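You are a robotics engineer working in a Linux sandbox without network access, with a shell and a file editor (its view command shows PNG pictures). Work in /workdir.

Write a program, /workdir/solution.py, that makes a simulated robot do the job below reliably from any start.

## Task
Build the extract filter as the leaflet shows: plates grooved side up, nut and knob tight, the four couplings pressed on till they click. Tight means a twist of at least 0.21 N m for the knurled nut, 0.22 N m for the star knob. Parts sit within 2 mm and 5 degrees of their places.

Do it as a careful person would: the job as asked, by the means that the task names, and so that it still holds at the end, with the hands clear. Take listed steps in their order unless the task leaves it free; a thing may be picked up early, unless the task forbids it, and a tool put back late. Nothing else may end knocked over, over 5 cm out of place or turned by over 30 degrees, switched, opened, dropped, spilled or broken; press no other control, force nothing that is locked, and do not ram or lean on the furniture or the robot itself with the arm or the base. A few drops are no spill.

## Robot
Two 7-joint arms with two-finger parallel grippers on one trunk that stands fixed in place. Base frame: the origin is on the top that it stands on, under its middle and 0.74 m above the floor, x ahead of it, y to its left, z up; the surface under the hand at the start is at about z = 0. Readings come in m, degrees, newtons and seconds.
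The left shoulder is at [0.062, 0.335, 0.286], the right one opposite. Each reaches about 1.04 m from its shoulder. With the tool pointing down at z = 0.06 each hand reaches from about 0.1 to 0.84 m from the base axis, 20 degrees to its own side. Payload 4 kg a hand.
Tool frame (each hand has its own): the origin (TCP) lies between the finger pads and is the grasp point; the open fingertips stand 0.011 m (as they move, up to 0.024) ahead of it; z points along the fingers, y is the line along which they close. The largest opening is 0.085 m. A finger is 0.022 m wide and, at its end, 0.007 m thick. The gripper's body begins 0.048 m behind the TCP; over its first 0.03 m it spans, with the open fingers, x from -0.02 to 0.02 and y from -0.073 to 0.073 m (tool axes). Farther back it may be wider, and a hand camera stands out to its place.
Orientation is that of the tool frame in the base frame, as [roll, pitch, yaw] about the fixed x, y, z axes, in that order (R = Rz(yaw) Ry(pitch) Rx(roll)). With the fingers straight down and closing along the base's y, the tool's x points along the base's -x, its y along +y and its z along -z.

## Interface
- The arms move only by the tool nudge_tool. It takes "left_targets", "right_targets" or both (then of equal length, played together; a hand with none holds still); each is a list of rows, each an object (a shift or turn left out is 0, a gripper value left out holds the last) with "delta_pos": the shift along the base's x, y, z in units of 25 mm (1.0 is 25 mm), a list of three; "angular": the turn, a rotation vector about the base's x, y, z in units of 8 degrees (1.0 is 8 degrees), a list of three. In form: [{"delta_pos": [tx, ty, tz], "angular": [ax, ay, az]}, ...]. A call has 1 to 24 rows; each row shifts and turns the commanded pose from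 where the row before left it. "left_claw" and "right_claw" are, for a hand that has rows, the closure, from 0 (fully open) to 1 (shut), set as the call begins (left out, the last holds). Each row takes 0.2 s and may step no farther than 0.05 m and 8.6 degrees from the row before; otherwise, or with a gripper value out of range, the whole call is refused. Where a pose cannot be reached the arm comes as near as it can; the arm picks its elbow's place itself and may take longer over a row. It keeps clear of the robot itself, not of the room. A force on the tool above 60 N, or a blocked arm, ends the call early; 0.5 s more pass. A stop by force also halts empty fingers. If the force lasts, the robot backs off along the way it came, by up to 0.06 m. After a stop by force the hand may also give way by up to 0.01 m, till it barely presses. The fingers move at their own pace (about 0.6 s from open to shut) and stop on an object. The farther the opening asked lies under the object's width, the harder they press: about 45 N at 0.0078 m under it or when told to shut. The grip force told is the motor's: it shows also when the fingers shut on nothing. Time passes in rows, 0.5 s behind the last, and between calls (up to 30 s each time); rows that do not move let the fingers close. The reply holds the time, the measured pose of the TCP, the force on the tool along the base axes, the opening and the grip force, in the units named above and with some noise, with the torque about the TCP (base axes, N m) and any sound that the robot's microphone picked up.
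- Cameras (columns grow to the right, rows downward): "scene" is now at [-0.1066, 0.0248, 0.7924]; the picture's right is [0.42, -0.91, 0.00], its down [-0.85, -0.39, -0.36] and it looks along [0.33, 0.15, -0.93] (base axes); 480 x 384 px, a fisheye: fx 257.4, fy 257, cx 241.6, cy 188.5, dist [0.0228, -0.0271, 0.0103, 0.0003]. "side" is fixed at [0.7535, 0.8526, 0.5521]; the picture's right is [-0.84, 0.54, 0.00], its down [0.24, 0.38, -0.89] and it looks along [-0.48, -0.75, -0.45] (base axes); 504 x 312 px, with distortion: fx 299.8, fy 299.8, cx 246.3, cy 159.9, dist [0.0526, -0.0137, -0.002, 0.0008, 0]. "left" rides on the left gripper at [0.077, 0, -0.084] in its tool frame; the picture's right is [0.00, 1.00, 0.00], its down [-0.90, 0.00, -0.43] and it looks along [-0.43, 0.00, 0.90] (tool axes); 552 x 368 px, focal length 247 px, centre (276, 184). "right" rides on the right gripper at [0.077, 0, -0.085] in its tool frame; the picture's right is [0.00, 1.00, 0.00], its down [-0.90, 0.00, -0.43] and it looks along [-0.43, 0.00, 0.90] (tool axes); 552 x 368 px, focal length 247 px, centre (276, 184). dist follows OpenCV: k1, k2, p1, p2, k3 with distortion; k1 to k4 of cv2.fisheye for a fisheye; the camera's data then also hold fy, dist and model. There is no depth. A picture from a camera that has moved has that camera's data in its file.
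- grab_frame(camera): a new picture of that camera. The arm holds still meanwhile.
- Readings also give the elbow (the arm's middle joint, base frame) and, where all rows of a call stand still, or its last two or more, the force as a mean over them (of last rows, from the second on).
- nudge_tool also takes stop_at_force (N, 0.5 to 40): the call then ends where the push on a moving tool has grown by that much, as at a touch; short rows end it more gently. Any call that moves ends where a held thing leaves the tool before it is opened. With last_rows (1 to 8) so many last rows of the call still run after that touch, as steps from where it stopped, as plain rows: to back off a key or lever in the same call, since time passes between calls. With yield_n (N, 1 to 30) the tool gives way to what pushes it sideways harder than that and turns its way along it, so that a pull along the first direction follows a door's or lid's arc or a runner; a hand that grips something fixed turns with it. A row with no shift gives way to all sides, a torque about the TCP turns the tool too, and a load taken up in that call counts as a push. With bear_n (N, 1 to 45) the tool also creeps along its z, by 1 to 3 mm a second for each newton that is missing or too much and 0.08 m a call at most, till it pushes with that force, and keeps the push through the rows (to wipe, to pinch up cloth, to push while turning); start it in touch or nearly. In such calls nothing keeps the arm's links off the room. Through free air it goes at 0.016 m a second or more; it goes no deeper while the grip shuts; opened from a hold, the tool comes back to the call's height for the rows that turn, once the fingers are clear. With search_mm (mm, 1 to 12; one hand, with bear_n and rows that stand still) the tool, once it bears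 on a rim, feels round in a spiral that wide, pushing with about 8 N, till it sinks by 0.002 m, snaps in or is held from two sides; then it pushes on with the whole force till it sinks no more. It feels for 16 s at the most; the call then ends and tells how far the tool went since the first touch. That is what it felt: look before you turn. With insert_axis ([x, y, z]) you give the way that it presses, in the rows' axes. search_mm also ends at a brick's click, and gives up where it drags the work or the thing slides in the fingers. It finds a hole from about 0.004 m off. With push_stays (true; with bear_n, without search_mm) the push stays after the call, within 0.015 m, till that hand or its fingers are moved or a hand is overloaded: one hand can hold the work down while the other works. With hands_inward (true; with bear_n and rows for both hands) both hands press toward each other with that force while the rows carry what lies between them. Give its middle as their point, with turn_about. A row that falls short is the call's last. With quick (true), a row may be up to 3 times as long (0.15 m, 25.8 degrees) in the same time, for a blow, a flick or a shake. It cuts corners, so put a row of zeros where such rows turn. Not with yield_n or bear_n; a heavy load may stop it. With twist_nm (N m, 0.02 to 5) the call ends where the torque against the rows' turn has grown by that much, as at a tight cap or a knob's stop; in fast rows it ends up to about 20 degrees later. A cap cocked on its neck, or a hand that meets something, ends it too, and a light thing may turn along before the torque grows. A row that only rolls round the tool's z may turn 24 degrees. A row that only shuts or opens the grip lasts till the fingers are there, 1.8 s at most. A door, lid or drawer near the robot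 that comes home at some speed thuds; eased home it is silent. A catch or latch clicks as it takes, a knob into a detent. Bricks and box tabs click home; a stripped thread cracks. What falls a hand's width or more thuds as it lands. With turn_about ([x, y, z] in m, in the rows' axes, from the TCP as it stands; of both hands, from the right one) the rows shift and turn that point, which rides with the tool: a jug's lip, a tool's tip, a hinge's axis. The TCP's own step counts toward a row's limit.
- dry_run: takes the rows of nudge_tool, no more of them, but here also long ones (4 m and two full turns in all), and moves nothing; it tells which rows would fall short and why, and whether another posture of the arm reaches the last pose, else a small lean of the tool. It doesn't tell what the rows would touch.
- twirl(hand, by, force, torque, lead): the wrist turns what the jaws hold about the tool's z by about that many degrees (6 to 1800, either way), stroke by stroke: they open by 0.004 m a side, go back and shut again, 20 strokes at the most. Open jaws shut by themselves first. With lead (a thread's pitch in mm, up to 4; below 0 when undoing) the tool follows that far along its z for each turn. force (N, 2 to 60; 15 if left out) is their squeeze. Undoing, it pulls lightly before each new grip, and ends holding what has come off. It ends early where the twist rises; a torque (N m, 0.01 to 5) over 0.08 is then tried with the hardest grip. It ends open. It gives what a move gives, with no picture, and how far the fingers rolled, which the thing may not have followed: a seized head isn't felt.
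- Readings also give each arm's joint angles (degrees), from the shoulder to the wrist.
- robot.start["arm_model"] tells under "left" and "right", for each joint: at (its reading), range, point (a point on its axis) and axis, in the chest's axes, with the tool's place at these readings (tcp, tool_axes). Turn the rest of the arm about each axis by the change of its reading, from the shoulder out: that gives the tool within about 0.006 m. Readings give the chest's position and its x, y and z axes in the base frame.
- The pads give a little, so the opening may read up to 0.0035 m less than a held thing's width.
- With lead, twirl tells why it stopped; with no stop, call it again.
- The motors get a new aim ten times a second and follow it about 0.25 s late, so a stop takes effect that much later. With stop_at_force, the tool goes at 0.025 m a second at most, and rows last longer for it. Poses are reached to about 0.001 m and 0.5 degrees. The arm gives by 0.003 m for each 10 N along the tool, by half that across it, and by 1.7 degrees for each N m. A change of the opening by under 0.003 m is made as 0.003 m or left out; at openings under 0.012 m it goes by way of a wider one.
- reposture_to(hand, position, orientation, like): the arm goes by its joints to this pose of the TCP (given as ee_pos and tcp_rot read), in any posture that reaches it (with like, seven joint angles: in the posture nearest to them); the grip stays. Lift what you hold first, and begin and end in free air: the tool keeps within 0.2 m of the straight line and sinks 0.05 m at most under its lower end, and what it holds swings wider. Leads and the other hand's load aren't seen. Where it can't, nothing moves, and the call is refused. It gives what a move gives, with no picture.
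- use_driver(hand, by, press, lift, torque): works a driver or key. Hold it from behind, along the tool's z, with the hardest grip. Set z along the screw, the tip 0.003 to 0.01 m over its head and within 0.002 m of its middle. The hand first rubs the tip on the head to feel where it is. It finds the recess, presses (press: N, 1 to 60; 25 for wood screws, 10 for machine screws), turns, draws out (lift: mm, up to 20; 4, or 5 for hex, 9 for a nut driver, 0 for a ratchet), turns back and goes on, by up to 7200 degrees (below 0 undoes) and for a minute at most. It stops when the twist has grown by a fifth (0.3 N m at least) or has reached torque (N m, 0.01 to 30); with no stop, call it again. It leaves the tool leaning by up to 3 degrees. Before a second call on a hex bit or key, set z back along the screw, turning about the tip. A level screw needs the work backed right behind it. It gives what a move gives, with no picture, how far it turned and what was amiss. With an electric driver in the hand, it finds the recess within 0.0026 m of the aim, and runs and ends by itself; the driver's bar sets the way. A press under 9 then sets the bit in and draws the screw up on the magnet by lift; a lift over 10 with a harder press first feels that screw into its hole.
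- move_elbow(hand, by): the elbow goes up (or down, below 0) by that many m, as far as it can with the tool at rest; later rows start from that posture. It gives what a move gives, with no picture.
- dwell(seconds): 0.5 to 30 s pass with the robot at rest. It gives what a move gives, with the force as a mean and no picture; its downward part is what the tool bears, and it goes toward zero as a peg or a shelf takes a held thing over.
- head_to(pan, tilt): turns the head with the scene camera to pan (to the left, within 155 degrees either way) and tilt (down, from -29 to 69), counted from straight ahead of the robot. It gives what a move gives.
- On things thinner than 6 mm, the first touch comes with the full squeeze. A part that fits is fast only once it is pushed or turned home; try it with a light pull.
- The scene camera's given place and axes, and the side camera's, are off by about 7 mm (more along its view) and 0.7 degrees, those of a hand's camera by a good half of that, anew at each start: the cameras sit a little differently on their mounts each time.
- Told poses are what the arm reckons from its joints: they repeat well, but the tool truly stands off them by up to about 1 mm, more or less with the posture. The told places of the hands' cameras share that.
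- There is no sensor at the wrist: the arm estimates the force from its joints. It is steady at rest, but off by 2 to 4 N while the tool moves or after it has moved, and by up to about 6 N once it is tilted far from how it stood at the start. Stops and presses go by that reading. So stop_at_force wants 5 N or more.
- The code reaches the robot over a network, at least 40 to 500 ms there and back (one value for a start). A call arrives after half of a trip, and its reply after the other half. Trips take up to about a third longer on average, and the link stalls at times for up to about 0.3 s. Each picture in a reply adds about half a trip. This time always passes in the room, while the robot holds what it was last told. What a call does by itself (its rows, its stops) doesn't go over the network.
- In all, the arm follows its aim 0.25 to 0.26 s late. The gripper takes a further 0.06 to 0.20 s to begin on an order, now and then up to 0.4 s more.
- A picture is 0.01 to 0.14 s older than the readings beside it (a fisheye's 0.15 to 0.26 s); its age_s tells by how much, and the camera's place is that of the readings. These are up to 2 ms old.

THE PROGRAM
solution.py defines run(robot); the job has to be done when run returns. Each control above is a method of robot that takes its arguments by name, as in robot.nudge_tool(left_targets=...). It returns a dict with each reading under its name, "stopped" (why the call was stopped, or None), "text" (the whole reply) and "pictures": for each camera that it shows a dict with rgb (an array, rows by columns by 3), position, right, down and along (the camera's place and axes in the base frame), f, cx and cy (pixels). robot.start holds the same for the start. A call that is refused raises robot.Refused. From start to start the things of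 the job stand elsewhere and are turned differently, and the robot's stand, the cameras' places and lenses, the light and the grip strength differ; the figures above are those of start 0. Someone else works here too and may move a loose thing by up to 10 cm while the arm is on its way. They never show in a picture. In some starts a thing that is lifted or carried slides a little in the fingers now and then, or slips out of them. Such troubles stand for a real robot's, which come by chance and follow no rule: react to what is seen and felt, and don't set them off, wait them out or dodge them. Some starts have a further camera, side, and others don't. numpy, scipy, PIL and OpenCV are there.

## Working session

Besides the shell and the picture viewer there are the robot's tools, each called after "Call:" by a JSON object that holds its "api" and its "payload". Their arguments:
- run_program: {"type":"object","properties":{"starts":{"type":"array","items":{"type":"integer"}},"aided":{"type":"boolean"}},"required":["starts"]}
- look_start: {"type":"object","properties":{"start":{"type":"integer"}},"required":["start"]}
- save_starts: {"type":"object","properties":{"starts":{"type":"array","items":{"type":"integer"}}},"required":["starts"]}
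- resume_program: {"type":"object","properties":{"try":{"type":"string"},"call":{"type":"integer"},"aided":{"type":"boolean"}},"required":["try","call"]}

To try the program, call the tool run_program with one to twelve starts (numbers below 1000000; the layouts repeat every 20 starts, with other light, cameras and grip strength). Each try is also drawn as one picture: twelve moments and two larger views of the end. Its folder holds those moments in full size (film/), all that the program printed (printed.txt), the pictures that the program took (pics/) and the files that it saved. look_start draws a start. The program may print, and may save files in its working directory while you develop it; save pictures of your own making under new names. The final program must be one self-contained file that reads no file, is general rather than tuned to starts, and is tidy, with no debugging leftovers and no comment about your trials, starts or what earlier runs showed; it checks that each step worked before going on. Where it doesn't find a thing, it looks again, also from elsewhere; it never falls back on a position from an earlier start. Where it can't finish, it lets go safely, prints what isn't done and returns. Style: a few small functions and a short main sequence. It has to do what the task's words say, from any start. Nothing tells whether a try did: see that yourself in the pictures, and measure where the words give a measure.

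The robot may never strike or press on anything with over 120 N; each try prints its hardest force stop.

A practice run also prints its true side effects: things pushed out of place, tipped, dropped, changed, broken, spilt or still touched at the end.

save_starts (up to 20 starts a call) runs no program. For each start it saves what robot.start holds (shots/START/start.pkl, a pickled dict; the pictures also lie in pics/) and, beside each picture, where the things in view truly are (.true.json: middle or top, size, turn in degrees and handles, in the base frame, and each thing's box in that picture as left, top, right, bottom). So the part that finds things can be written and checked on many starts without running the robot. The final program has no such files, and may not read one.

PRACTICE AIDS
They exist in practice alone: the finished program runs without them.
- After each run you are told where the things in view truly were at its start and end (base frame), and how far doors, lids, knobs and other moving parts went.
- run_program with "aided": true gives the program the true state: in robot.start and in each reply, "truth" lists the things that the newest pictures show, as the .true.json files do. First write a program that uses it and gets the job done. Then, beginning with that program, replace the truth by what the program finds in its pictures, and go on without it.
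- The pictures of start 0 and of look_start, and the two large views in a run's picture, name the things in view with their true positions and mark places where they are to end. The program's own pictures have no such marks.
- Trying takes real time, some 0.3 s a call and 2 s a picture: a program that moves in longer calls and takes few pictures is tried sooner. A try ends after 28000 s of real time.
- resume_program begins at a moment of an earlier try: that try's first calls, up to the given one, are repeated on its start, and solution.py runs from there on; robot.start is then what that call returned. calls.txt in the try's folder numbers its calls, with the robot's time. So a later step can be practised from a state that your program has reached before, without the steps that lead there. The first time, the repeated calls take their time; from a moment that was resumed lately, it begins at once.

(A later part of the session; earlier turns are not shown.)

```bash
cd /workdir && cat src/a_head.py src/b_vision.py
```

```text
"""Builds the extract filter: stacks plates and pads, closes the bell and presses on the couplings.

Lengths are in metres and angles in degrees.
"""
import itertools
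from collections import Counter
from contextlib import suppress
from copy import copy
from dataclasses import dataclass, field, replace

import cv2
import numpy as np
from scipy.ndimage import map_coordinates, maximum_filter1d
from scipy.optimize import least_squares, minimize
from scipy.spatial.transform import Rotation

X, Y, UP = np.eye(3)
CIRCLE = np.array([[np.cos(a), np.sin(a)] for a in np.linspace(0, 2 * np.pi, 48, endpoint=False)])


class Setback(Exception):
    """A step did not work."""


def require(condition, complaint):
    if not condition:
        raise Setback(complaint)


def heading(angle):
    return np.array([np.cos(np.radians(angle)), np.sin(np.radians(angle)), 0])


def bearing(direction):
    return np.degrees(np.arctan2(direction[1], direction[0]))


def at_height(point, height):
    return np.array([point[0], point[1], height])


def turn(axes, angles):
    return Rotation.from_euler(axes, angles, degrees=True).as_matrix()


def facing(yaw, tilt):
    """Tool axes of a hand that points down; tilt > 0 leans it to the yaw's side, camera uppermost."""
    return turn("ZY", [yaw, tilt + 180])


def angle_between(axes, other):
    return np.degrees(Rotation.from_matrix(axes @ other.T).magnitude())


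# ---------------------------------------------------------------- the kit

@dataclass(frozen=True)
class Kind:
    name: str
    colour: str
    circles: tuple       # (radius, height) of the circles whose outline shows that colour
    height: float = 0
    width: float = 0     # across the grip
    tips: float = 0      # how far above its foot the fingertips take it
    leans: tuple = (0,)  # tilts of the hand with which it can be put in its place, the best first
    tilts: tuple = (0, 15, -15, 30, -30, -35, 40, -40, 50, 55, 60)  # those with which it can be taken
    yaws: tuple = (0, 180)  # likewise where it lies, from the way its axis points
    pattern: tuple = ()  # height, radii and least contrast of the face that tells its two ends apart
    lies: bool = False
    soft: bool = False


GREEN = Kind("green plate", "green", ((0.029, 0), (0.029, 0.01)), 0.01, 0.058, 0.0015, (50, 60),
             pattern=(0.01, (0.009, 0.026), 0.025))
ORANGE = replace(GREEN, name="orange plate", colour="orange")
PAD = Kind("filter pad", "pale", ((0.029, 0), (0.029, 0.004)), 0.0038, 0.058, -0.004, (50, 60))
STRAY_PAD = replace(PAD, name="stray filter pad", tips=0, leans=(0, 15, -15, 30), tilts=(0, 15, -15, 30))
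DISC = Kind("pressure disc", "grey", ((0.029, 0.01),), 0.01, 0.058, 0.0015, (50, 60))
NUT = Kind("knurled nut", "brass", ((0.016, 0), (0.016, 0.014)), 0.014, 0.032, 0.002)
BELL = Kind("bell", "dark", ((0.0365, 0.1075), (0.0365, 0.116)), 0.135, 0.028, 0.121, (15, 0, 30))
WASHER = Kind("sealing washer", "red", ((0.011, 0), (0.011, 0.008)), 0.008, 0.022, 0.0015, (30, 15, 40, 50), soft=True)
KNOB = Kind("star knob", "dark", ((0.01, 0), (0.0183, 0.0145), (0.018, 0.022)), 0.025, 0.037, 0.004)
GAUGE = Kind("gauge", "pale", ((0.0218, 0.041),), 0.043, 0.044, 0.028, (15, 30, -15, 40))
CAP = Kind("drain cap", "dark", ((0.0107, 0), (0.0107, 0.0225)), 0.024, 0.022, 0.008, (15, 30, -15, 40),
           pattern=(0, (0.001, 0.008), 0.06))
RED_TAIL = Kind("red tail", "red", ((0.011, 0), (0.011, 0.024)), 0.048, 0.022, 0.017, (50, 55, 60, -30, -35, -40),
                lies=True)
BLUE_TAIL = replace(RED_TAIL, name="blue tail", colour="blue")
FALLEN = {  # how parts show and are taken when they lie anyhow
    KNOB: {"tips": 0.019, "circles": ((0.01, 0), (0.01, 0.014), (0.0187, 0.0145), (0.018, 0.024))},
    GAUGE: {"tips": 0.035, "circles": ((0.011, 0), (0.011, 0.027), (0.0218, 0.028), (0.0218, 0.042)), "colour": "neutral"},
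    BELL: {"tips": 0.112, "circles": ((0.036, 0), (0.0365, 0.116), (0.014, 0.116), (0.014, 0.135)), "colour": "neutral",
           "width": 0.073},
    CAP: {"tips": 0.016}, NUT: {"tips": 0.007}, WASHER: {"tips": 0.004}}
BARB = {"width": 0.009, "tips": 0.038, "tilts": (0,)}
HANDLES = {BELL: {"tips": 0.06}, RED_TAIL: BARB, BLUE_TAIL: BARB}  # other grips by which lying parts can be moved
FINGERTIPS = Kind("fingertips", "dark", ((0, 0),))

STACK = [GREEN, PAD, ORANGE, PAD, GREEN, PAD, ORANGE, PAD, GREEN, PAD, DISC]
PORTS = {GAUGE: 0.075, CAP: -0.075, RED_TAIL: 0.125, BLUE_TAIL: -0.125}  # along the base, from the rod
KIT = STACK + [NUT, BELL, WASHER, KNOB] + list(PORTS)
KINDS = {kind.name: kind for kind in KIT + [STRAY_PAD]}

SEAL = Kind("seal of the base", "red", ((0.038, 0.028),))
IN_MARK = Kind("red mark of the base", "red", ((0.011, 0.028), (0.011, 0.031)))
OUT_MARK = replace(IN_MARK, name="blue mark of the base", colour="blue")
MARKS = {SEAL: 0, IN_MARK: PORTS[RED_TAIL], OUT_MARK: PORTS[BLUE_TAIL]}

TRAY_TOP, PEG_SEAT, PEG_TOP = 0.0055, 0.017, 0.026
BASE_TOP, PORT_SEAT, STACK_SEAT, SPIGOT_TOP, SHOULDER, ROD_TIP = 0.028, 0.032, 0.036, 0.044, 0.125, 0.179
POSTS = {(0, 0): 0.053, (0.06, 0.33): 0.048, (0.06, -0.33): 0.048}  # places and radii of the robot's head and arms


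@dataclass(eq=False)
class Part:
    kind: Kind
    foot: np.ndarray  # middle of the face that goes downward on the filter
    axis: np.ndarray = field(default_factory=UP.copy)
    match: float = 0  # how well the picture showed it

    def points(self, circles=None):
        across = np.linalg.svd(self.axis[None])[2][1:]
        return np.vstack([self.foot + height * self.axis + radius * CIRCLE @ across
                          for radius, height in circles or self.kind.circles])

    def middle(self):
        return self.foot + self.axis * np.mean([height for _, height in self.kind.circles])

    def upright(self):
        return self.axis[2] > 0.99

    def tumbled(self):
        return not self.upright() and not self.kind.lies

    def radius(self):
        return max(radius for radius, _ in self.kind.circles)

    def moved(self, shift):
        return replace(self, foot=self.foot + shift)

    def turned(self, axes, pivot=0):
        return replace(self, foot=pivot + axes @ (self.foot - pivot), axis=axes @ self.axis)

    def upended(self):
        return replace(self, foot=self.foot + self.kind.height * self.axis, axis=-self.axis)

    def bottom(self):
        circles = self.kind.circles + ((self.kind.circles[0][0], 0),)
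        return self.foot[2] + min(height * self.axis[2] - radius * np.hypot(*self.axis[:2]) for radius, height in circles)


def apart(part, other):
    return np.linalg.norm(part.middle()[:2] - other.middle()[:2])




# ---------------------------------------------------------------- seeing

class Picture:
    """A picture of a hand's camera."""

    def __init__(self, shot, hand):
        self.hand, self.rgb, self.scores, self.veiled = hand, shot["rgb"], None, False
        self.focal, self.centre = shot["f"], np.array([shot["cx"], shot["cy"]])
        self.told_position = np.array(shot["position"])
        self.told_axes = Rotation.from_matrix(np.array([shot["right"], shot["down"], shot["along"]]).T).as_matrix()

    def pose(self):
        mount = self.hand.mount
        return (self.told_position + self.told_axes @ mount[:3],
                self.told_axes @ Rotation.from_rotvec(mount[3:]).as_matrix())

    def project(self, points):
        position, axes = self.pose()
        local = (points - position) @ axes
        return local[..., :2] / np.maximum(local[..., 2:], 1e-3) * self.focal + self.centre

    def locate(self, pixels, height):
        position, axes = self.pose()
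        rays = (pixels - self.centre) @ axes.T[:2] + self.focal * axes.T[2]
        return position + rays * (height - position[2]) / rays[..., 2:]

    def veil(self, boxes):
        """Marks the pixels that show these boxes, so that they count neither for nor against a part."""
        rows, columns = self.rgb.shape[:2]
        pixels = np.stack(np.meshgrid(np.arange(2, columns, 4), np.arange(2, rows, 4)), axis=-1)
        points = np.array([self.locate(pixels, height) for height in (0, 0.025, 0.05)])
        within = distances(boxes, np.pad(points.reshape(-1, 3), ((0, 0), (0, 1)))).min(axis=1) < 0
        self.veiled = cv2.resize(within.reshape(points.shape[:3]).any(axis=0).view(np.uint8), (columns, rows)) > 0

    def score(self, colour):
        """Above zero where the picture has that colour; the table's brown sets the white balance."""
        if self.scores is None:
            smooth = cv2.GaussianBlur(self.rgb.astype(np.float32), (0, 0), 0.7)
            red, light, blue = np.log((smooth + 8) / (self.hand.table_colour + 8)).astype(np.float32).transpose(2, 0, 1)
            warm, pink = red - blue + 0.3, red + blue - 2 * light - 0.02
            tint = np.interp(light, [-0.7, -0.2, 0.25, 1.25], [0.24, 0.16, 0.16, 0.56])
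            plain = np.minimum(tint - abs(warm), 0.2 - abs(pink))
            glare = (smooth[..., 1] - self.hand.table_colour[1]) / (255 - self.hand.table_colour[1]) - 0.75
            self.scores = {
                "table": np.min([0.16 - abs(warm - 0.33), 0.09 - abs(pink), light + 0.9, 0.4 - light], axis=0),
                "green": np.minimum(-0.27 - pink, -0.6 * pink - warm),
                "orange": np.min([warm - 0.51, 0.2 * warm - pink, 0.4 * warm + pink], axis=0),
                "brass": np.maximum(np.min([-0.22 - pink, -0.4 * warm - pink, warm + 0.4 * pink], axis=0), glare),
                "red": np.min([pink - 0.15, pink - 0.3 * warm, warm - 0.1], axis=0),
                "blue": np.minimum(-0.25 - warm, pink + 0.02),
                "tray": np.minimum(-0.2 - warm, 0.02 - pink),
                "pale": np.minimum(plain, 0.4 * (light - 0.05)),
                "grey": np.minimum(plain, 0.4 * (light + 0.35)),
                "dark": np.maximum(np.minimum(plain, 0.4 * (0.15 - light)), 0.4 * (-1 - light)),
            }
            self.scores.update(ground=np.maximum(self.scores["table"], self.scores["tray"]), light=light,
                               neutral=np.maximum(self.scores["grey"], self.scores["dark"]))
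        return self.scores[colour]

    def sample(self, colour, pixels):
        """The colour's score at these pixels; NaN outside the picture."""
        return map_coordinates(self.score(colour), [pixels[..., 1], pixels[..., 0]], order=1, cval=np.nan)

    def outline(self, part):
        """The part's outermost pixel in each direction."""
        pixels = self.project(part.points())
        return pixels[(pixels @ CIRCLE.T).argmax(axis=0)]

    def area(self, part):
        return 1 + cv2.contourArea(self.outline(part).astype(np.float32))

    def edges(self, part, reach):
        """Where the part's colour ends nearest to its outline, as extents in each direction; NaN where it doesn't."""
        outline, steps = self.outline(part), np.arange(-reach, reach + 0.1, 0.5)
        scores = self.sample(part.kind.colour, outline[:, None] + steps[:, None] * CIRCLE[:, None])
        inner, outer = scores[:, :-1], scores[:, 1:]
        ends = (inner > 0) & (outer <= 0)
        offsets = np.where(ends, steps[:-1] + 0.5 * inner / np.where(ends, inner - outer, 1), np.inf)
        nearest = offsets[np.arange(len(CIRCLE)), abs(offsets).argmin(axis=1)]
        return np.where(np.isfinite(nearest), (outline * CIRCLE).sum(axis=1) + nearest, np.nan)

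    def misfit(self, part, edges):
        return (self.outline(part) * CIRCLE).sum(axis=1) - edges

    def contrast(self, part):
        """By how much more the part's silhouette shows its colour than a band around it does."""
        circles = np.rint(self.project(part.points()).clip(-999, 999)).astype(np.int32).reshape(-1, len(CIRCLE), 2)
        within = np.zeros(self.rgb.shape[:2], np.uint8)
        for first in range(len(circles)):
            cv2.fillConvexPoly(within, cv2.convexHull(np.vstack(circles[first:first + 2])), 1)
        around = cv2.dilate(within, np.ones((3, 3), np.uint8), iterations=int(0.3 * part.radius() * self.pixels_per_metre(part)))
        coloured = (self.score(part.kind.colour) > 0).view(np.uint8) * np.uint8(2 - self.veiled)
        return (cv2.mean(coloured, within)[0] - cv2.mean(coloured, around - within)[0]) / 2

    def pixels_per_metre(self, part):
        return self.focal / np.linalg.norm(part.middle() - self.pose()[0])


def fit(picture, part, reach=0.004, level=True):
    """Slides the part's outline onto the picture's edges, on its level or else across the line of sight."""
    scale = picture.pixels_per_metre(part)
    slides = np.linalg.svd([UP if level else part.middle() - picture.pose()[0]])[2][1:] / scale
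    for pixels in (max(3, reach * scale), 3):
        edges = picture.edges(part, pixels)
        found = np.isfinite(edges)
        if found.sum() < 10:
            return replace(part, match=0)
        *slide, swell = least_squares(lambda p: picture.misfit(part.moved(p[:2] @ slides), edges)[found] + p[2],
                                      np.zeros(3), loss="soft_l1", f_scale=0.3, xtol=1e-3, ftol=1e-3).x
        part = part.moved(slide @ slides)
    agreeing = abs(picture.misfit(part, edges) + np.clip(swell, -0.7, 0.7)) < 0.6 + 0.0012 * scale
    in_picture = np.isfinite(picture.sample(part.kind.colour, picture.outline(part) + 2 * CIRCLE))
    return replace(part, match=agreeing.sum() / max(in_picture.sum(), agreeing.sum(), 30))


def standing(kind, middle):
    part = Part(kind, np.zeros(3))
    return part.moved(middle - part.middle())


def laid_out(picture, kind, middle):
    """The part whose middle lies there; a tail points where its barb hides a strip of the ground."""
    if not kind.lies:
        return standing(kind, middle)
    directions = np.array([heading(angle) for angle in range(0, 360, 5)])

    def hidden(aside):
        line = directions[:, None] * np.linspace(0.02, 0.034, 8)[:, None] + aside * np.cross(UP, directions)[:, None]
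        return np.nan_to_num(np.clip(0.25 - picture.sample("ground", picture.project(middle + line)) / 0.12, 0, 1)).mean(axis=1)

    strips = hidden(0) - (hidden(0.01) + hidden(-0.01)) / 2
    weights = np.clip(strips - 0.5 * strips.max(), 0, None) * (directions @ directions[strips.argmax()] > 0.8)
    axis = heading(bearing(weights @ directions))
    return Part(kind, middle - 0.012 * axis, axis, 0.4 + 0.7 * strips.max())


def patches(picture, colour, height):
    """The middle, taken to be at that height, and the area in pixels of each patch of that colour."""
    mask = (picture.score(colour) > 0).astype(np.uint8)
    cores = cv2.morphologyEx(mask, cv2.MORPH_OPEN, cv2.getStructuringElement(cv2.MORPH_ELLIPSE, (7, 7)))
    masks = [mask, cores] + ([cores & ~picture.veiled] if np.any(picture.veiled) else [])
    for contour in sum((cv2.findContours(blobs, cv2.RETR_EXTERNAL, cv2.CHAIN_APPROX_SIMPLE)[0] for blobs in masks), ()):
        blob = cv2.moments(cv2.convexHull(contour))
        if blob["m00"] >= 25:
            middle = picture.locate(np.array([blob["m10"], blob["m01"]]) / blob["m00"], height)
            if np.linalg.norm(middle - picture.pose()[0]) < 0.75:
                yield middle, blob["m00"]


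def spot(picture, kind, floor=0.0):
    """Things of that kind which the picture shows on this level."""
    height = floor + (kind.width / 2 if kind.lies else Part(kind, np.zeros(3)).middle()[2])
    parts = []
    for middle, area in patches(picture, kind.colour, height):
        part = laid_out(picture, kind, middle)
        if 0.4 < area / picture.area(part) < 1.8:
            part = fit(picture, part)
            if kind.lies:
                laid = laid_out(picture, kind, part.middle())
                part = replace(laid, match=min(laid.match, fit(picture, laid).match))
            if part.match > 0.5 and all(apart(part, other) > 0.005 for other in parts):
                parts.append(part)
    return parts


def ground_share(picture, pixels, part):
    """The share of these pixels that show the table or the tray; for a pad on its peg, only the tray."""
    ground = picture.sample("tray" if part.kind is PAD else "ground", pixels)
    return (ground > -0.02).sum() / max(1, np.isfinite(ground).sum())


def stands_free(picture, part):
    """Whether the ground shows around the part, as it doesn't around a drawing."""
    around = picture.outline(part) + (2 + 0.006 * picture.pixels_per_metre(part)) * CIRCLE
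    return ground_share(picture, around, part) > 0.4


def is_there(picture, part):
    """Whether the picture shows the part's outline, or at least something that hides the ground within it."""
    outline = picture.outline(part)
    within = outline + 0.35 * (outline.mean(axis=0) - outline)
    seen = fit(picture, part, 0.006, level=False)
    return seen.match > 0.3 and apart(seen, part) < 0.004 or ground_share(picture, within, part) < 0.2


def has_stayed(pictures, part):
    """Whether any of the pictures shows the part where it was left."""
    return any(seen.match > 0.6 and apart(seen, part) < 0.004 for seen in (fit(picture, part) for picture in pictures))


def gather(pictures, wanted, boxes):
    """Those of the wanted parts, outside the boxes, that the pictures agree about best."""
    def support(part):
        return part.kind is PAD, part.match + sum(other.match**3 for other in sightings if other.kind is part.kind
                                                  and apart(other, part) < 0.012 and other.axis @ part.axis > 0.95)

    sightings = [part for picture in pictures for kind in dict.fromkeys(wanted)
                 for part in spot(picture, kind, PEG_SEAT * (kind is PAD))
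                 if stands_free(picture, part) and not beneath(boxes, part.middle()).any()]
    parts, missing = [], list(wanted)
    for part in sorted(sightings, key=support, reverse=True):
        if part.kind in missing and all(apart(part, other) > max(part.radius(), other.radius()) for other in parts):
            parts.append(part)
            missing.remove(part.kind)
    return parts


def fallen(kind):
    return replace(STRAY_PAD if kind is PAD else kind, **FALLEN.get(kind, {}))


def clues(pictures, kind):
    """Places where the pictures show a patch of about that kind's colour and size, those that most agree about first."""
    places = []
    for picture, model in itertools.product(pictures, (fallen(kind), kind)):
        for middle, area in patches(picture, model.colour, min(0.03, model.width / 2)):
            part = standing(model, middle)
            if 0.25 < area / picture.area(part) < 2.5 and stands_free(picture, part):
                places.append(middle)
    return sorted(places, key=lambda place: -np.exp(-(np.linalg.norm(places - place, axis=1) / kind.width)**2).sum())


def agreement(pictures, part, boxes):
    """How well the pictures show the part's silhouette; less if it floats, leans or runs into a box."""
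    core = 0.8 * min(part.radius(), part.kind.height / 2)
    spine = np.array([[*part.foot + height * part.axis, core] for height in (core, part.kind.height - core)])
    return (np.mean([picture.contrast(part) for picture in pictures]) - 3 * part.bottom() + 0.04 * part.axis[2]**64
            + 10 * min(0, distances(boxes, spine).min()))


def settle(pictures, part, boxes):
    """Shifts and turns the part till it agrees best with these pictures."""
    def posed(change):
        trial = part.turned(Rotation.from_rotvec(0.3 * change[3:] @ across).as_matrix(), part.middle())
        return trial.moved(at_height(0.3 * part.radius() * change, abs(0.004 * change[2]) - trial.bottom()))

    across = np.linalg.svd(part.axis[None])[2][1:]
    best = minimize(lambda change: -agreement(pictures, posed(change), boxes), np.zeros(5), method="Nelder-Mead",
                    options={"initial_simplex": np.eye(6)[:, 1:], "maxfev": 180})
    return replace(posed(best.x), match=-best.fun)


def pattern_shown(picture, part):
    """Above zero if the picture shows the grooves or the hole that the part should have toward it, below zero if not."""
    height, radii, least = part.kind.pattern
    rings = picture.sample("light", picture.project(part.points([(radius, height) for radius in np.linspace(*radii, 24)])))
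    toward = picture.pose()[0] - part.middle()
    facing_it = (1 if height else -1) * part.axis @ toward / np.linalg.norm(toward)
    return max(0, facing_it - 0.15) * np.nan_to_num(np.median(rings.reshape(24, -1), axis=1).std() - least)


def pose_of(pictures, guess, boxes):
    """The part near the guessed one, standing, lying or upended, as it agrees best with these pictures."""
    def best_placed(way):
        steps = 0.7 * way.radius() * np.arange(-2, 3)
        trials = [way.moved(at_height(place - way.middle() + [x, y, 0], -way.bottom())) for x in steps for y in steps]
        return max((replace(trial, match=agreement(pictures, trial, boxes)) for trial in trials), key=lambda part: part.match)

    for picture in pictures:
        picture.veil(boxes)
    kind, place = guess.kind, guess.middle()
    place = np.median([place] + [min((middle for middle, _ in patches(picture, kind.colour, place[2])), default=place,
                                     key=lambda middle: np.linalg.norm(middle - place)) for picture in pictures], axis=0)
    axes = [turn("ZY", [yaw, tilt]) @ UP for tilt, step in ((0, 360), (25, 60), (80, 30), (180, 360)) for yaw in range(0, 360, step)]
    rough = sorted((best_placed(Part(kind, place, axis)) for axis in axes), key=lambda part: part.match)
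    part = max((settle(pictures, trial, boxes) for trial in rough[-5:]), key=lambda part: part.match)
    if len(kind.circles) > 2:
        return part
    return max((part, part.upended()), key=lambda way: sum(pattern_shown(picture, way) for picture in pictures)
               if kind.pattern else way.axis @ guess.axis)  # both have the same silhouette


def table_colour(pictures):
    """The median colour of the ground in front of the robot."""
    ground = np.array([[x, y, 0] for x in np.arange(0, 0.45, 0.01) for y in np.arange(-0.4, 0.5, 0.01)])
    colours = []
    for picture in pictures:
        columns, rows = picture.project(ground).astype(int).T
        seen = (columns >= 0) & (columns < picture.rgb.shape[1]) & (rows >= 0) & (rows < picture.centre[1])
        colours.append(picture.rgb[rows[seen], columns[seen]])
    return np.median(np.vstack(colours), axis=0)
```

```bash
cd /workdir && cat src/c_motion.py src/d_place.py
```

```text
# ---------------------------------------------------------------- moving

UPPER_ARM, FOREARM, WRIST = 0.4208, 0.3144, 0.3095
JOINT_LIMITS = np.array([175, 126, 175, 145, 175, 117, 175])
WIDEST, CLEARANCE, TOUCH = 0.085, 0.025, 7
STILL = {"delta_pos": [0, 0, 0]}


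def tip_reach(opening):
    """How far the fingertips stand ahead of the TCP."""
    return np.sqrt(0.057**2 - (opening / 2 - 0.0055)**2) - 0.0324


def hand_spheres(opening):
    """Spheres (x, y, z, radius in the tool frame) that cover the gripper, its camera and the wrist."""
    y, z = opening / 2, tip_reach(opening)
    half = [(0.007, y + 0.004, z - 0.004, 0.0045), (-0.007, y + 0.004, z - 0.004, 0.0045),
            (0.005, y + 0.007, z - 0.015, 0.008), (-0.005, y + 0.007, z - 0.015, 0.008),
            (0, y + 0.006, z - 0.031, 0.012), (0, y + 0.014, z - 0.054, 0.018), (0, y / 2 + 0.036, -0.055, 0.016),
            (0, y / 4 + 0.048, -0.08, 0.015), (0, 0.015, -0.068, 0.022), (-0.042, 0.008, -0.098, 0.018),
            (-0.042, 0.008, -0.112, 0.016), (0.053, 0.028, -0.157, 0.021)]
    middle = [(0.082, 0, -0.097, 0.02), (0.055, 0, -0.108, 0.012), (0.053, 0, -0.157, 0.021), (0, 0, -0.11, 0.04),
              (0, 0, -0.15, 0.042), (0, 0, -0.19, 0.046), (0, 0, -0.23, 0.048), (0, 0, -0.27, 0.052),
              (0, 0, -WRIST, 0.055)]
    return np.array(half + [(a, -b, c, radius) for a, b, c, radius in half] + middle)


def box(middle, top, radius=0, half=(0, 0), along=X):
    """An upright obstacle: a rectangle of these half sides, grown by the radius."""
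    return [middle[0], middle[1], along[0], along[1], *half, radius, top]


def distances(boxes, spheres):
    """Gaps between each sphere (x, y, z, radius) and each box."""
    x, y, cos, sin, length, width, radius, top = np.array(boxes).T
    dx, dy, above = spheres[:, :1] - x, spheres[:, 1:2] - y, spheres[:, 2:3] - top

    def outside(a, b):
        return np.hypot(np.maximum(a, 0), np.maximum(b, 0)) + np.minimum(np.maximum(a, b), 0)

    beside = outside(abs(dx * cos + dy * sin) - length, abs(dy * cos - dx * sin) - width) - radius
    return outside(beside, above) - spheres[:, 3:]


def beneath(boxes, place):
    """Which of the boxes cover this place."""
    return distances(boxes, np.array([[*place[:2], -1, 0]]))[0] < 0


class Hand:
    """One arm with its gripper and camera."""

    def __init__(self, robot, side):
        self.robot, self.side = robot, side
        self.mirror = 1 if side == "left" else -1
        self.shoulder = np.array([0.06, 0.33 * self.mirror, 0.286])
        self.signs = np.array([-self.mirror, 1, self.mirror, 1, self.mirror, 1, self.mirror])
        self.mount = np.zeros(6)    # the camera's shift and turn from its told place
        self.table_colour = None    # as this camera shows it
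        self.rod = None             # as this arm reckons it
        self.rod_axes = np.eye(3)   # the attitude in which it measured that
        self.load = None            # the held part, in the tool frame
        self.taken_with = None      # the attitude in which it was taken up
        self.sounds = ""
        self.read(robot.start)

    def read(self, reply):
        self.reply = reply
        self.position = np.array(reply[self.side + "_ee_pos"])
        self.axes = turn("xyz", reply[self.side + "_tcp_rot"])
        self.joints = np.array(reply[self.side + "_joint angles"])
        self.opening = reply[self.side + "_opening"]
        self.squeeze = reply[self.side + "_finger_force"]
        self.force = np.array(reply[self.side + "_contact_force"])
        self.sounds += str(reply.get("heard", ""))

    def look(self):
        return Picture(self.robot.grab_frame(camera=self.side)["pictures"][self.side], self)

    def held(self):
        return self.load.turned(self.axes).moved(self.position)

    def hold(self, part):
        self.load = part.moved(-self.position).turned(self.axes.T)

    def forward(self, joints):
        """Tool position and axes at these joint angles."""
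        angles = joints * self.signs
        upper = turn("ZY", angles[:2])
        fore = upper @ turn("ZY", angles[2:4])
        axes = fore @ turn("ZYZ", angles[4:] + [0, 0, 180])
        return self.shoulder + UPPER_ARM * upper[:, 2] + FOREARM * fore[:, 2] + WRIST * axes[:, 2], axes

    def posture(self, position, axes):
        """Joint angles with the elbow straight up, the degrees that they have to spare, and the forearm's direction."""
        x, y, z = position - WRIST * axes[:, 2] - self.shoulder
        bend = (x * x + y * y + z * z - UPPER_ARM**2 - FOREARM**2) / (2 * UPPER_ARM * FOREARM)
        elbow = np.arccos(np.clip(bend, -1, 1))
        lean = np.arctan2(np.hypot(x, y), z) - np.arctan2(FOREARM * np.sin(elbow), UPPER_ARM + FOREARM * bend)
        swing, lean, elbow = np.degrees([np.arctan2(y, x), lean, elbow])
        fore = turn("ZY", [swing, lean + elbow])
        w = fore.T @ axes
        wrist = np.degrees([np.arctan2(w[1, 2], w[0, 2]), np.arccos(np.clip(w[2, 2], -1, 1)), np.arctan2(-w[2, 1], w[2, 0])])
        joints = np.array([swing, lean, 0, elbow, *wrist]) * self.signs
        spare = (JOINT_LIMITS - abs(joints)) * [0.5, 1, 1, 2, 0.3, 1, 0.5]
        return joints, min(*spare, elbow - 20, wrist[1] - 12, 95 + self.mirror * swing), fore[:, 2]

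    def in_posture(self):
        """Whether the arm is bent about as planned."""
        return abs(self.posture(self.position, self.axes)[0] - self.joints)[2:6].max() < 90

    def flipped(self):
        """Whether the shoulder has turned round behind the upper arm, where it soon meets its stop."""
        return abs(self.joints[2]) > 90

    def ease(self, position, axes, opening, boxes):
        """Above zero if the hand can come down to this pose: the lesser of spare degrees and half millimetres of room."""
        heights = np.linspace(position[2], max(0.22, position[2] + 0.08), 3)
        joints, spares, (fore, *_) = zip(*(self.posture(at_height(position, height), axes) for height in heights))
        spare = min(*spares, 90 - np.ptp(joints, axis=0).max())
        spheres = hand_spheres(opening)
        spheres[:, :3] = position + spheres[:, :3] @ axes.T
        arm = [[*position - WRIST * axes[:, 2] - back * fore, 0.055] for back in np.linspace(0, FOREARM, 6)[1:]]
        room = 2000 * min(distances(boxes, np.vstack([spheres, arm])).min(), 0.04)
        return min(spare, room) + 0.03 * max(spare, room)

    def play(self, rows, **options):
        """Runs rows; tells whether they ran to their end."""
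        for first in range(0, len(rows), 24):
            self.read(self.robot.nudge_tool(**{self.side + "_targets": rows[first:first + 24]}, **options))
            self.check_grip()
            if self.reply["stopped"]:
                return False
        return True

    def check_grip(self):
        if self.load and (abs(self.opening - self.load.kind.width) > 0.006 or "left the tool" in str(self.reply["stopped"])):
            name, self.load = self.load.kind.name, None
            raise Setback(f"the {name} is not in the fingers")

    def rows(self, poses, step=0.045):
        """Rows that lead from the present pose through these."""
        rows = []
        for (position, axes), (next_position, next_axes) in zip([(self.position, self.axes)] + poses, poses):
            shift = next_position - position
            spin = Rotation.from_matrix(next_axes @ axes.T).as_rotvec(degrees=True)
            count = int(max(np.linalg.norm(shift) / step, np.linalg.norm(spin) / 8.4)) + 1
            rows += [{"delta_pos": list(shift / count / 0.025), "angular": list(spin / count / 8)}] * count
        return rows

    def is_at(self, position, axes):
        return np.linalg.norm(self.position - position) < 0.005 and angle_between(self.axes, axes) < 3

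    def move(self, position, axes=None, step=0.045, **options):
        """Moves straight to this pose; tells whether the tool got there."""
        pose = position, self.axes if axes is None else axes
        return self.play(self.rows([pose], step), **options) and self.is_at(*pose)

    def approach(self, position, axes=None, force=TOUCH, step=0.045):
        """Moves there or till it touches; the arm's own friction can feel like a touch, but not twice at one place."""
        stop = np.inf
        for _ in range(5):
            if self.move(position, axes, step=step, stop_at_force=force):
                return True
            if np.linalg.norm(self.position - stop) < 0.002:
                break
            stop = self.position
        return False

    def rise(self, height):
        return self.move(self.position + height * UP)

    def carry(self, foot, step=0.045):
        """Brings the held part's foot there; tells whether it touched nothing on the way."""
        shift = foot - self.held().foot
        shift[:2] -= np.clip(shift[:2] / 2, -0.0005, 0.0005)  # the arm's own scatter is only half made up for
        return self.move(self.position + shift, step=step, stop_at_force=TOUCH)

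    def feel(self, force):
        """Presses the held part down, feeling round for the way on."""
        self.play([STILL] * 2, bear_n=force, search_mm=3, insert_axis=[0, 0, -1])

    def open(self, width):
        self.play([STILL], **{self.side + "_claw": float(np.clip(1 - width / WIDEST, 0, 1))})

    def clear_height(self, position, axes, boxes):
        """The least height over this place at which the hand and its load keep clear of the table and the low boxes."""
        spheres = hand_spheres(self.opening)
        if self.load:
            heights = np.linspace(0, self.load.kind.height, 4)
            spheres = np.vstack([spheres] + [[*self.load.foot + h * self.load.axis, self.load.radius()] for h in heights])
        low = np.vstack([boxes[boxes[:, -1] < 0.3], box((0, 0), 0, radius=2)])
        offsets, reach = spheres[:, :3] @ axes.T, spheres[:, 3:] + CLEARANCE
        beside = distances(low, np.array([[*(position + offset)[:2], -1, 0] for offset in offsets])).clip(0)
        return (low[:, -1] + np.sqrt((reach**2 - beside**2).clip(0)) - offsets[:, 2:])[beside < reach].max()

    def route(self, position, axes, boxes, pull):
        """Poses that swing over the boxes to this one or above it, drawn that far toward the shoulder on the way."""
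        start = self.joints if self.in_posture() else self.posture(self.position, self.axes)[0]
        change = self.posture(position, axes)[0] - start
        shares = np.sin(np.linspace(0, np.pi / 2, int(abs(change).max() / 5) + 4))[:, None]**2
        path, attitudes = map(np.array, zip(*map(self.forward, start + shares * change)))
        path += (1 - shares) * (self.position - path[0]) + shares * (position - path[-1])
        path += pull * np.sin(np.pi * shares) * [heading(bearing(self.shoulder - point)) for point in path]
        attitudes[0], attitudes[-1] = self.axes, axes
        heights = np.maximum(maximum_filter1d([self.clear_height(*pose, boxes) for pose in zip(path, attitudes)], 3),
                             self.position[2] + shares[:, 0] * (position[2] - self.position[2]))
        path[:, 2] = np.minimum(np.maximum.accumulate(heights), np.maximum.accumulate(heights[::-1])[::-1])
        return list(zip(path, attitudes))

    def raise_elbow(self):
        """Brings the elbow back up if it has drifted down, where the forearm could sweep things away."""
        planned, present = np.cos(np.radians([self.posture(self.position, self.axes)[0][1], self.joints[1]]))
        if UPPER_ARM * (planned - present) > 0.04:
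            with suppress(self.robot.Refused):
                self.read(self.robot.move_elbow(hand=self.side, by=float(UPPER_ARM * (planned - present))))

    def swing(self, position, axes, boxes):
        """Takes the easiest route toward this pose; tells whether the tool is then at it or straight above it."""
        def merit(route):
            eases = np.minimum(8, [self.ease(*pose, self.opening, boxes) for pose in route])
            return eases.min() + eases.mean() - 5 * max(point[2] for point, _ in route)

        route = max((self.route(position, axes, boxes, pull) for pull in (0, 0.06, 0.12, 0.2, -0.08, -0.16)), key=merit)
        was_flipped = self.flipped()
        for first in range(0, len(route), 14):
            if self.flipped() and not was_flipped or not self.play(self.rows(route[first:first + 14])):
                break
            self.raise_elbow()
        above = route[-1][0]
        if not self.is_at(above, axes) and np.linalg.norm(self.position - above) < 0.05:
            self.move(above, axes)
        return np.linalg.norm(self.position - above) < 0.02

    def reposture(self, position, axes, boxes):
        """Takes the planned posture by the joints, high up, if the arm allows it; then swings to this pose."""
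        place, attitude = position, axes
        if self.flipped():  # the shoulder can only turn back while the upper arm stands upright
            swing, *_, roll = self.posture(self.position, self.axes)[0]
            place, attitude = self.forward(np.array([swing, 5, 0, 85, 0, 90, roll]))
            self.swing(place, attitude, boxes)
        self.move(at_height(self.position, max(0.33, self.position[2])))
        high = at_height(place, max(0.3, place[2] + 0.03))
        with suppress(self.robot.Refused):
            self.read(self.robot.reposture_to(hand=self.side, position=list(high), like=list(self.posture(high, attitude)[0]),
                                              orientation=list(Rotation.from_matrix(attitude).as_euler("xyz", degrees=True))))
        return self.swing(position, axes, boxes)

    def travel(self, position, axes, boxes):
        """Goes to this pose, and feels its way down to it where the room is tight."""
        if not (self.in_posture() and self.swing(position, axes, boxes) and self.in_posture()):
            require(any(self.reposture(position, axes, boxes) for _ in range(3)), f"the {self.side} arm found no way to its place")
        if np.linalg.norm(self.position - position) > 0.003:
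            require(self.approach(position, axes, 2 * TOUCH), f"the {self.side} hand did not reach its place")


# ---------------------------------------------------------------- the workplace

STATIONS = [((0.36, 0.52), (0.38, 0.32), (0.3, 0.12)), ((0.22, 0.5), (0.5, 0.45), (0.46, 0.2), (0.26, 0.2), (0.36, 0.02))]
EASY, OUT_OF_REACH = 3, -12  # degrees of ease
CELL = 0.005
GRID = np.stack(np.meshgrid(np.arange(-0.2, 0.9, CELL), np.arange(-0.8, 0.8, CELL), 0, indexing="ij"), axis=-1)[:, :, 0]


def part_box(part):
    if part.upright() or not part.kind.lies:
        return box(part.foot, 2 * part.foot[2] - part.bottom() + part.kind.height, part.radius())
    half = part.kind.height / 2
    return box(part.foot + half * part.axis, 2 * part.radius(), half=(half, part.radius()), along=part.axis)


def plan_view(pictures, colour):
    """The cells of the grid on the table's plane that any picture shows in that colour."""
    return np.any([np.nan_to_num(picture.sample(colour, picture.project(GRID))) > 0 for picture in pictures], axis=0)


def bench_boxes(bare, rod):
    """The higher bench that overhangs the table's right edge, with the things on it."""
    xs, ys = GRID[:, 0, 0], GRID[0, :, 1]
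    shares = bare[(xs > 0.15) & (xs < rod[0] + 0.38)].mean(axis=0)
    edge = ys[(np.gradient(shares) > 0.1) & (ys < rod[1] - 0.5)].max(initial=ys[0]) + 0.036
    return [box((0.3, edge - 0.5), 0.17, half=(1, 0.5)), box((0.3, edge - 0.53), 0.27, half=(1, 0.5))]


def leaflet_boxes(bare, rod):
    """Steps that cover the leaflet, which leans back from where it hides the table behind the base."""
    def rim(margin):
        return ([(-margin, side, 0) for side in np.linspace(-0.2, 0.2, 21)]
                + [(depth, side * (0.21 + margin), 0) for depth in (0.01, 0.02, 0.03, 0.04) for side in (-1, 1)])

    places = GRID[(abs(GRID[..., 0] - rod[0] - 0.2) < 0.1) & (abs(GRID[..., 1] - rod[1]) < 0.15)]
    ways = []
    for angle in range(-16, 17, 2):
        cells = np.rint((places[:, None] + np.array(rim(0.008) + rim(-0.008)) @ turn("Z", angle).T - GRID[0, 0]) / CELL)
        around, within = np.split(bare[cells[..., 0].astype(int), cells[..., 1].astype(int)], 2, axis=1)
        contrast = around.mean(axis=1) - within.mean(axis=1)
        ways.append((contrast.max(), places[contrast > contrast.max() - 0.01].mean(axis=0), heading(angle)))
    contrast, foot, back = max(ways, key=lambda way: way[0])
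    require(contrast > 0.4, "the leaflet is not to be seen")
    return [box(foot + back * (depth + 0.16) / 2, 1.75 * depth + 0.025, half=((0.16 - depth) / 2 + 0.003, 0.216), along=back)
            for depth in np.linspace(0, 0.14, 11)]


def base_boxes(rod, along):
    """The block, the rod, the spigots and the feet."""
    return ([box(rod, BASE_TOP, half=(0.142, 0.043), along=along), box(rod, ROD_TIP, 0.005)]
            + [box(rod + port * along, SPIGOT_TOP, 0.005) for port in PORTS.values()]
            + [box(rod + foot * along, 0.012, half=(0.013, 0.06), along=along) for foot in (-0.093, 0.093)])


def tray_boxes(blue):
    blue = cv2.morphologyEx(blue.astype(np.uint8), cv2.MORPH_OPEN, np.ones((3, 3)))
    boxes = []
    for contour in cv2.findContours(blue, cv2.RETR_EXTERNAL, cv2.CHAIN_APPROX_SIMPLE)[0]:
        if cv2.contourArea(contour) > 400:
            middle, sides, angle = cv2.minAreaRect(GRID[contour[:, 0, 1], contour[:, 0, 0], :2].astype(np.float32))
            boxes.append(box(middle, TRAY_TOP, half=np.array(sides) / 2, along=heading(angle)))
    return boxes


def find_base(pictures):
    """Where the rod stands, and the way along the base to its red mark."""
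    seals = [part for picture in pictures for part in spot(picture, SEAL)]
    marks = [part for picture in pictures for part in spot(picture, IN_MARK) + spot(picture, OUT_MARK)]
    for seal in sorted(seals, key=lambda part: -part.match):
        ways = [(mark.foot - seal.foot) / MARKS[mark.kind] for mark in marks if abs(apart(mark, seal) - 0.125) < 0.008]
        if len(ways) > 1:
            return seal.foot, heading(bearing(np.median(ways, axis=0)))
    raise Setback("the base is not to be seen")


def calibrate(hand, pictures, rod, along):
    """Sets the camera's mount so that all these pictures agree about the base; gives the base's direction."""
    def mark(kind, change):
        return Part(kind, rod + [*change[:2], 0] + MARKS[kind] * heading(bearing(along) + np.degrees(change[2])))

    fits = [(picture, fit(picture, mark(kind, np.zeros(3)), 0.01)) for picture in pictures for kind in MARKS]
    views = [(picture, part.kind, picture.edges(part, 3)) for picture, part in fits if part.match > 0.6]
    require(len(views) > 5, f"the {hand.side} camera saw too little of the base")
    spread = np.array([0.0025] * 3 + [0.005] * 3 + [0.01, 0.01, 0.03])

    def misfits(unknowns):
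        hand.mount, change = np.split(unknowns[:9] * spread, [6])
        swell = dict(zip(MARKS, unknowns[9:]))
        return np.concatenate([0.7 * unknowns] + [np.nan_to_num(picture.misfit(mark(kind, change), edges) + swell[kind])
                                                  for picture, kind, edges in views])

    best = least_squares(misfits, np.zeros(12), loss="soft_l1", f_scale=0.7, xtol=1e-4, ftol=1e-4).x[:9] * spread
    hand.mount = best[:6]
    return heading(bearing(along) + np.degrees(best[8]))


class Table:
    """The two hands and what they know of the things on the table."""

    def __init__(self, robot):
        self.hands = [Hand(robot, "left"), Hand(robot, "right")]
        self.rod = self.along = None
        self.furniture, self.fixed = [], []  # boxes for what is only in the way, and for what parts stand on
        self.loose, self.to_do = [], list(KIT)
        self.failed = []                     # hands and attitudes that have been tried on the present part
        self.searched = []                   # kinds, with places where they have been sought in vain
        self.surveys, self.overview = 0, []

    def boxes(self, hand, part=None):
        """What is in this hand's way, but for the part and what it stands on."""
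        things = self.fixed + [part_box(other) for other in self.loose]
        if part and things:
            things = list(itertools.compress(things, ~beneath(things, part.middle())))
        arms = [box(other.shoulder, 0.36 if other is hand else 0.8, 0.05 if other is hand else 0.07) for other in self.hands]
        return np.array(things + self.furniture + arms + [box((0, 0), 1, 0.06)])

    def park(self, hand):
        position = np.array([0.34, 0.56 * hand.mirror, 0.4])
        if np.linalg.norm(hand.position - position) > 0.02:
            hand.travel(position, facing(90 * hand.mirror, 12), self.boxes(hand))

    def go(self, hand, position, axes):
        for other in self.hands:
            if other is not hand:
                self.park(other)
        hand.travel(position, axes, self.boxes(hand))

    def look_from(self, hand, position, axes):
        self.go(hand, position, axes)
        return hand.look()

    def sweep(self):
        """Pictures of the whole table, from other places than the last time."""
        self.surveys += 1
        pictures = []
        for hand in self.hands:
            own = [self.look_from(hand, np.array([x, y * hand.mirror, 0.38]), facing(90 * hand.mirror, 12))
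                   for x, y in STATIONS[(self.surveys - 1) % 2]]
            if hand.table_colour is None:
                hand.table_colour = table_colour(own)
            pictures += own
        self.overview = list(pictures)
        return pictures

    def missing(self):
        """The kinds that are still to be fitted and whose place is not known."""
        return list((Counter(self.to_do) - Counter(PAD if part.kind is STRAY_PAD else part.kind for part in self.loose)).elements())

    def taken_up(self):
        """Boxes in which no stray part can lie."""
        return ([thing for thing in self.fixed + self.furniture if thing[-1] > PEG_TOP]
                + [part_box(part) for part in self.loose] + [box(place, 1, radius) for place, radius in POSTS.items()])

    def note(self, part):
        """Adds a loose part, set on the nearest level that there is beneath it."""
        levels = [0, *np.array(self.fixed)[beneath(self.fixed, part.middle()), -1]] + [PEG_SEAT] * (part.kind is STRAY_PAD)
        floor = min(levels, key=lambda level: abs(level - part.bottom()))
        self.loose.append(replace(part.moved((floor - part.bottom()) * UP), kind=PAD if floor == PEG_SEAT else part.kind))

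    def look_closely(self, guess):
        """The part as it lies near the guessed place, by pictures from several sides."""
        def views(hand):
            boxes, poses = self.boxes(hand), []
            for yaw in range(0, 360, 60):
                ways = [(at_height(place + back * heading(yaw), size + height), facing(yaw, tilt))
                        for back, height, tilt in ((0.04, 0.04, 15), (0, 0.06, 0), (0, 0.14, -10), (0, 0.07, -35))]
                poses += [way for way in ways if hand.ease(*way, WIDEST, boxes) > EASY][:1]
            return hand, sorted(poses, key=lambda pose: hand.posture(*pose)[0][6])

        place, size = guess.middle(), max(guess.kind.height, guess.kind.width)
        hand, poses = max(map(views, self.hands), key=lambda way: len(way[1]) + 5 * way[0].mirror * place[1])
        pictures = [self.look_from(hand, *pose) for pose in poses]
        from_afar = sorted(self.overview, key=lambda picture: -picture.contrast(guess))
        return pose_of((pictures + from_afar)[:max(2, len(pictures))], guess, self.taken_up())

    def take_stock(self, pictures):
        """Maps the furniture, the base, the tray with its pegs and the loose parts."""
        bare = plan_view(pictures, "table")
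        self.furniture = bench_boxes(bare, self.rod) + leaflet_boxes(bare, self.rod)
        self.fixed, self.loose = base_boxes(self.rod, self.along) + tray_boxes(plan_view(pictures, "tray")), []
        self.loose = gather(pictures, self.to_do, self.taken_up())
        self.fixed += [box(part.foot, PEG_TOP, 0.011) for part in self.loose if part.kind is PAD]

    def get_bearings(self):
        """Finds the base, calibrates both cameras on it and maps the table."""
        pictures = self.sweep()
        self.rod, self.along = find_base(pictures)
        self.take_stock(pictures)
        if len(self.loose) < len(KIT):
            pictures += self.sweep()
            self.take_stock(pictures)
        self.along = heading(bearing(sum(self.sight_rod(hand, pictures) for hand in self.hands[::-1])))
        self.take_stock(pictures)

    def sight_rod(self, hand, pictures):
        """Calibrates the camera and measures the rod in the attitude in which this hand will stack."""
        plate = Part(GREEN, at_height(self.rod, STACK_SEAT))
        hand.rod_axes = placing(self, hand, plate, 50)[1]
        position, yaw = grip_position(plate, hand.rod_axes), bearing(hand.rod_axes[:, 0])
        views = [(at_height(self.rod, 0.23), facing(yaw + side, 0)) for side in (90, -90)]
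        views = [view for view in views + [(at_height(position, 0.3), hand.rod_axes)]
                 if hand.ease(*view, WIDEST, self.boxes(hand)) > 0] + [(at_height(position, 0.22), hand.rod_axes)]
        close = [self.look_from(hand, *view) for view in views]
        require(hand.approach(at_height(position, SHOULDER + 0.02), hand.rod_axes), "the rod is in the way")
        close.append(hand.look())
        hand.rise(0.08)
        along = calibrate(hand, [picture for picture in pictures if picture.hand is hand] + close, self.rod, self.along)
        seal = fit(close[-1], Part(SEAL, self.rod), 0.01)
        require(seal.match > 0.5, "the seal is not to be seen")
        hand.rod = seal.foot
        return along
```

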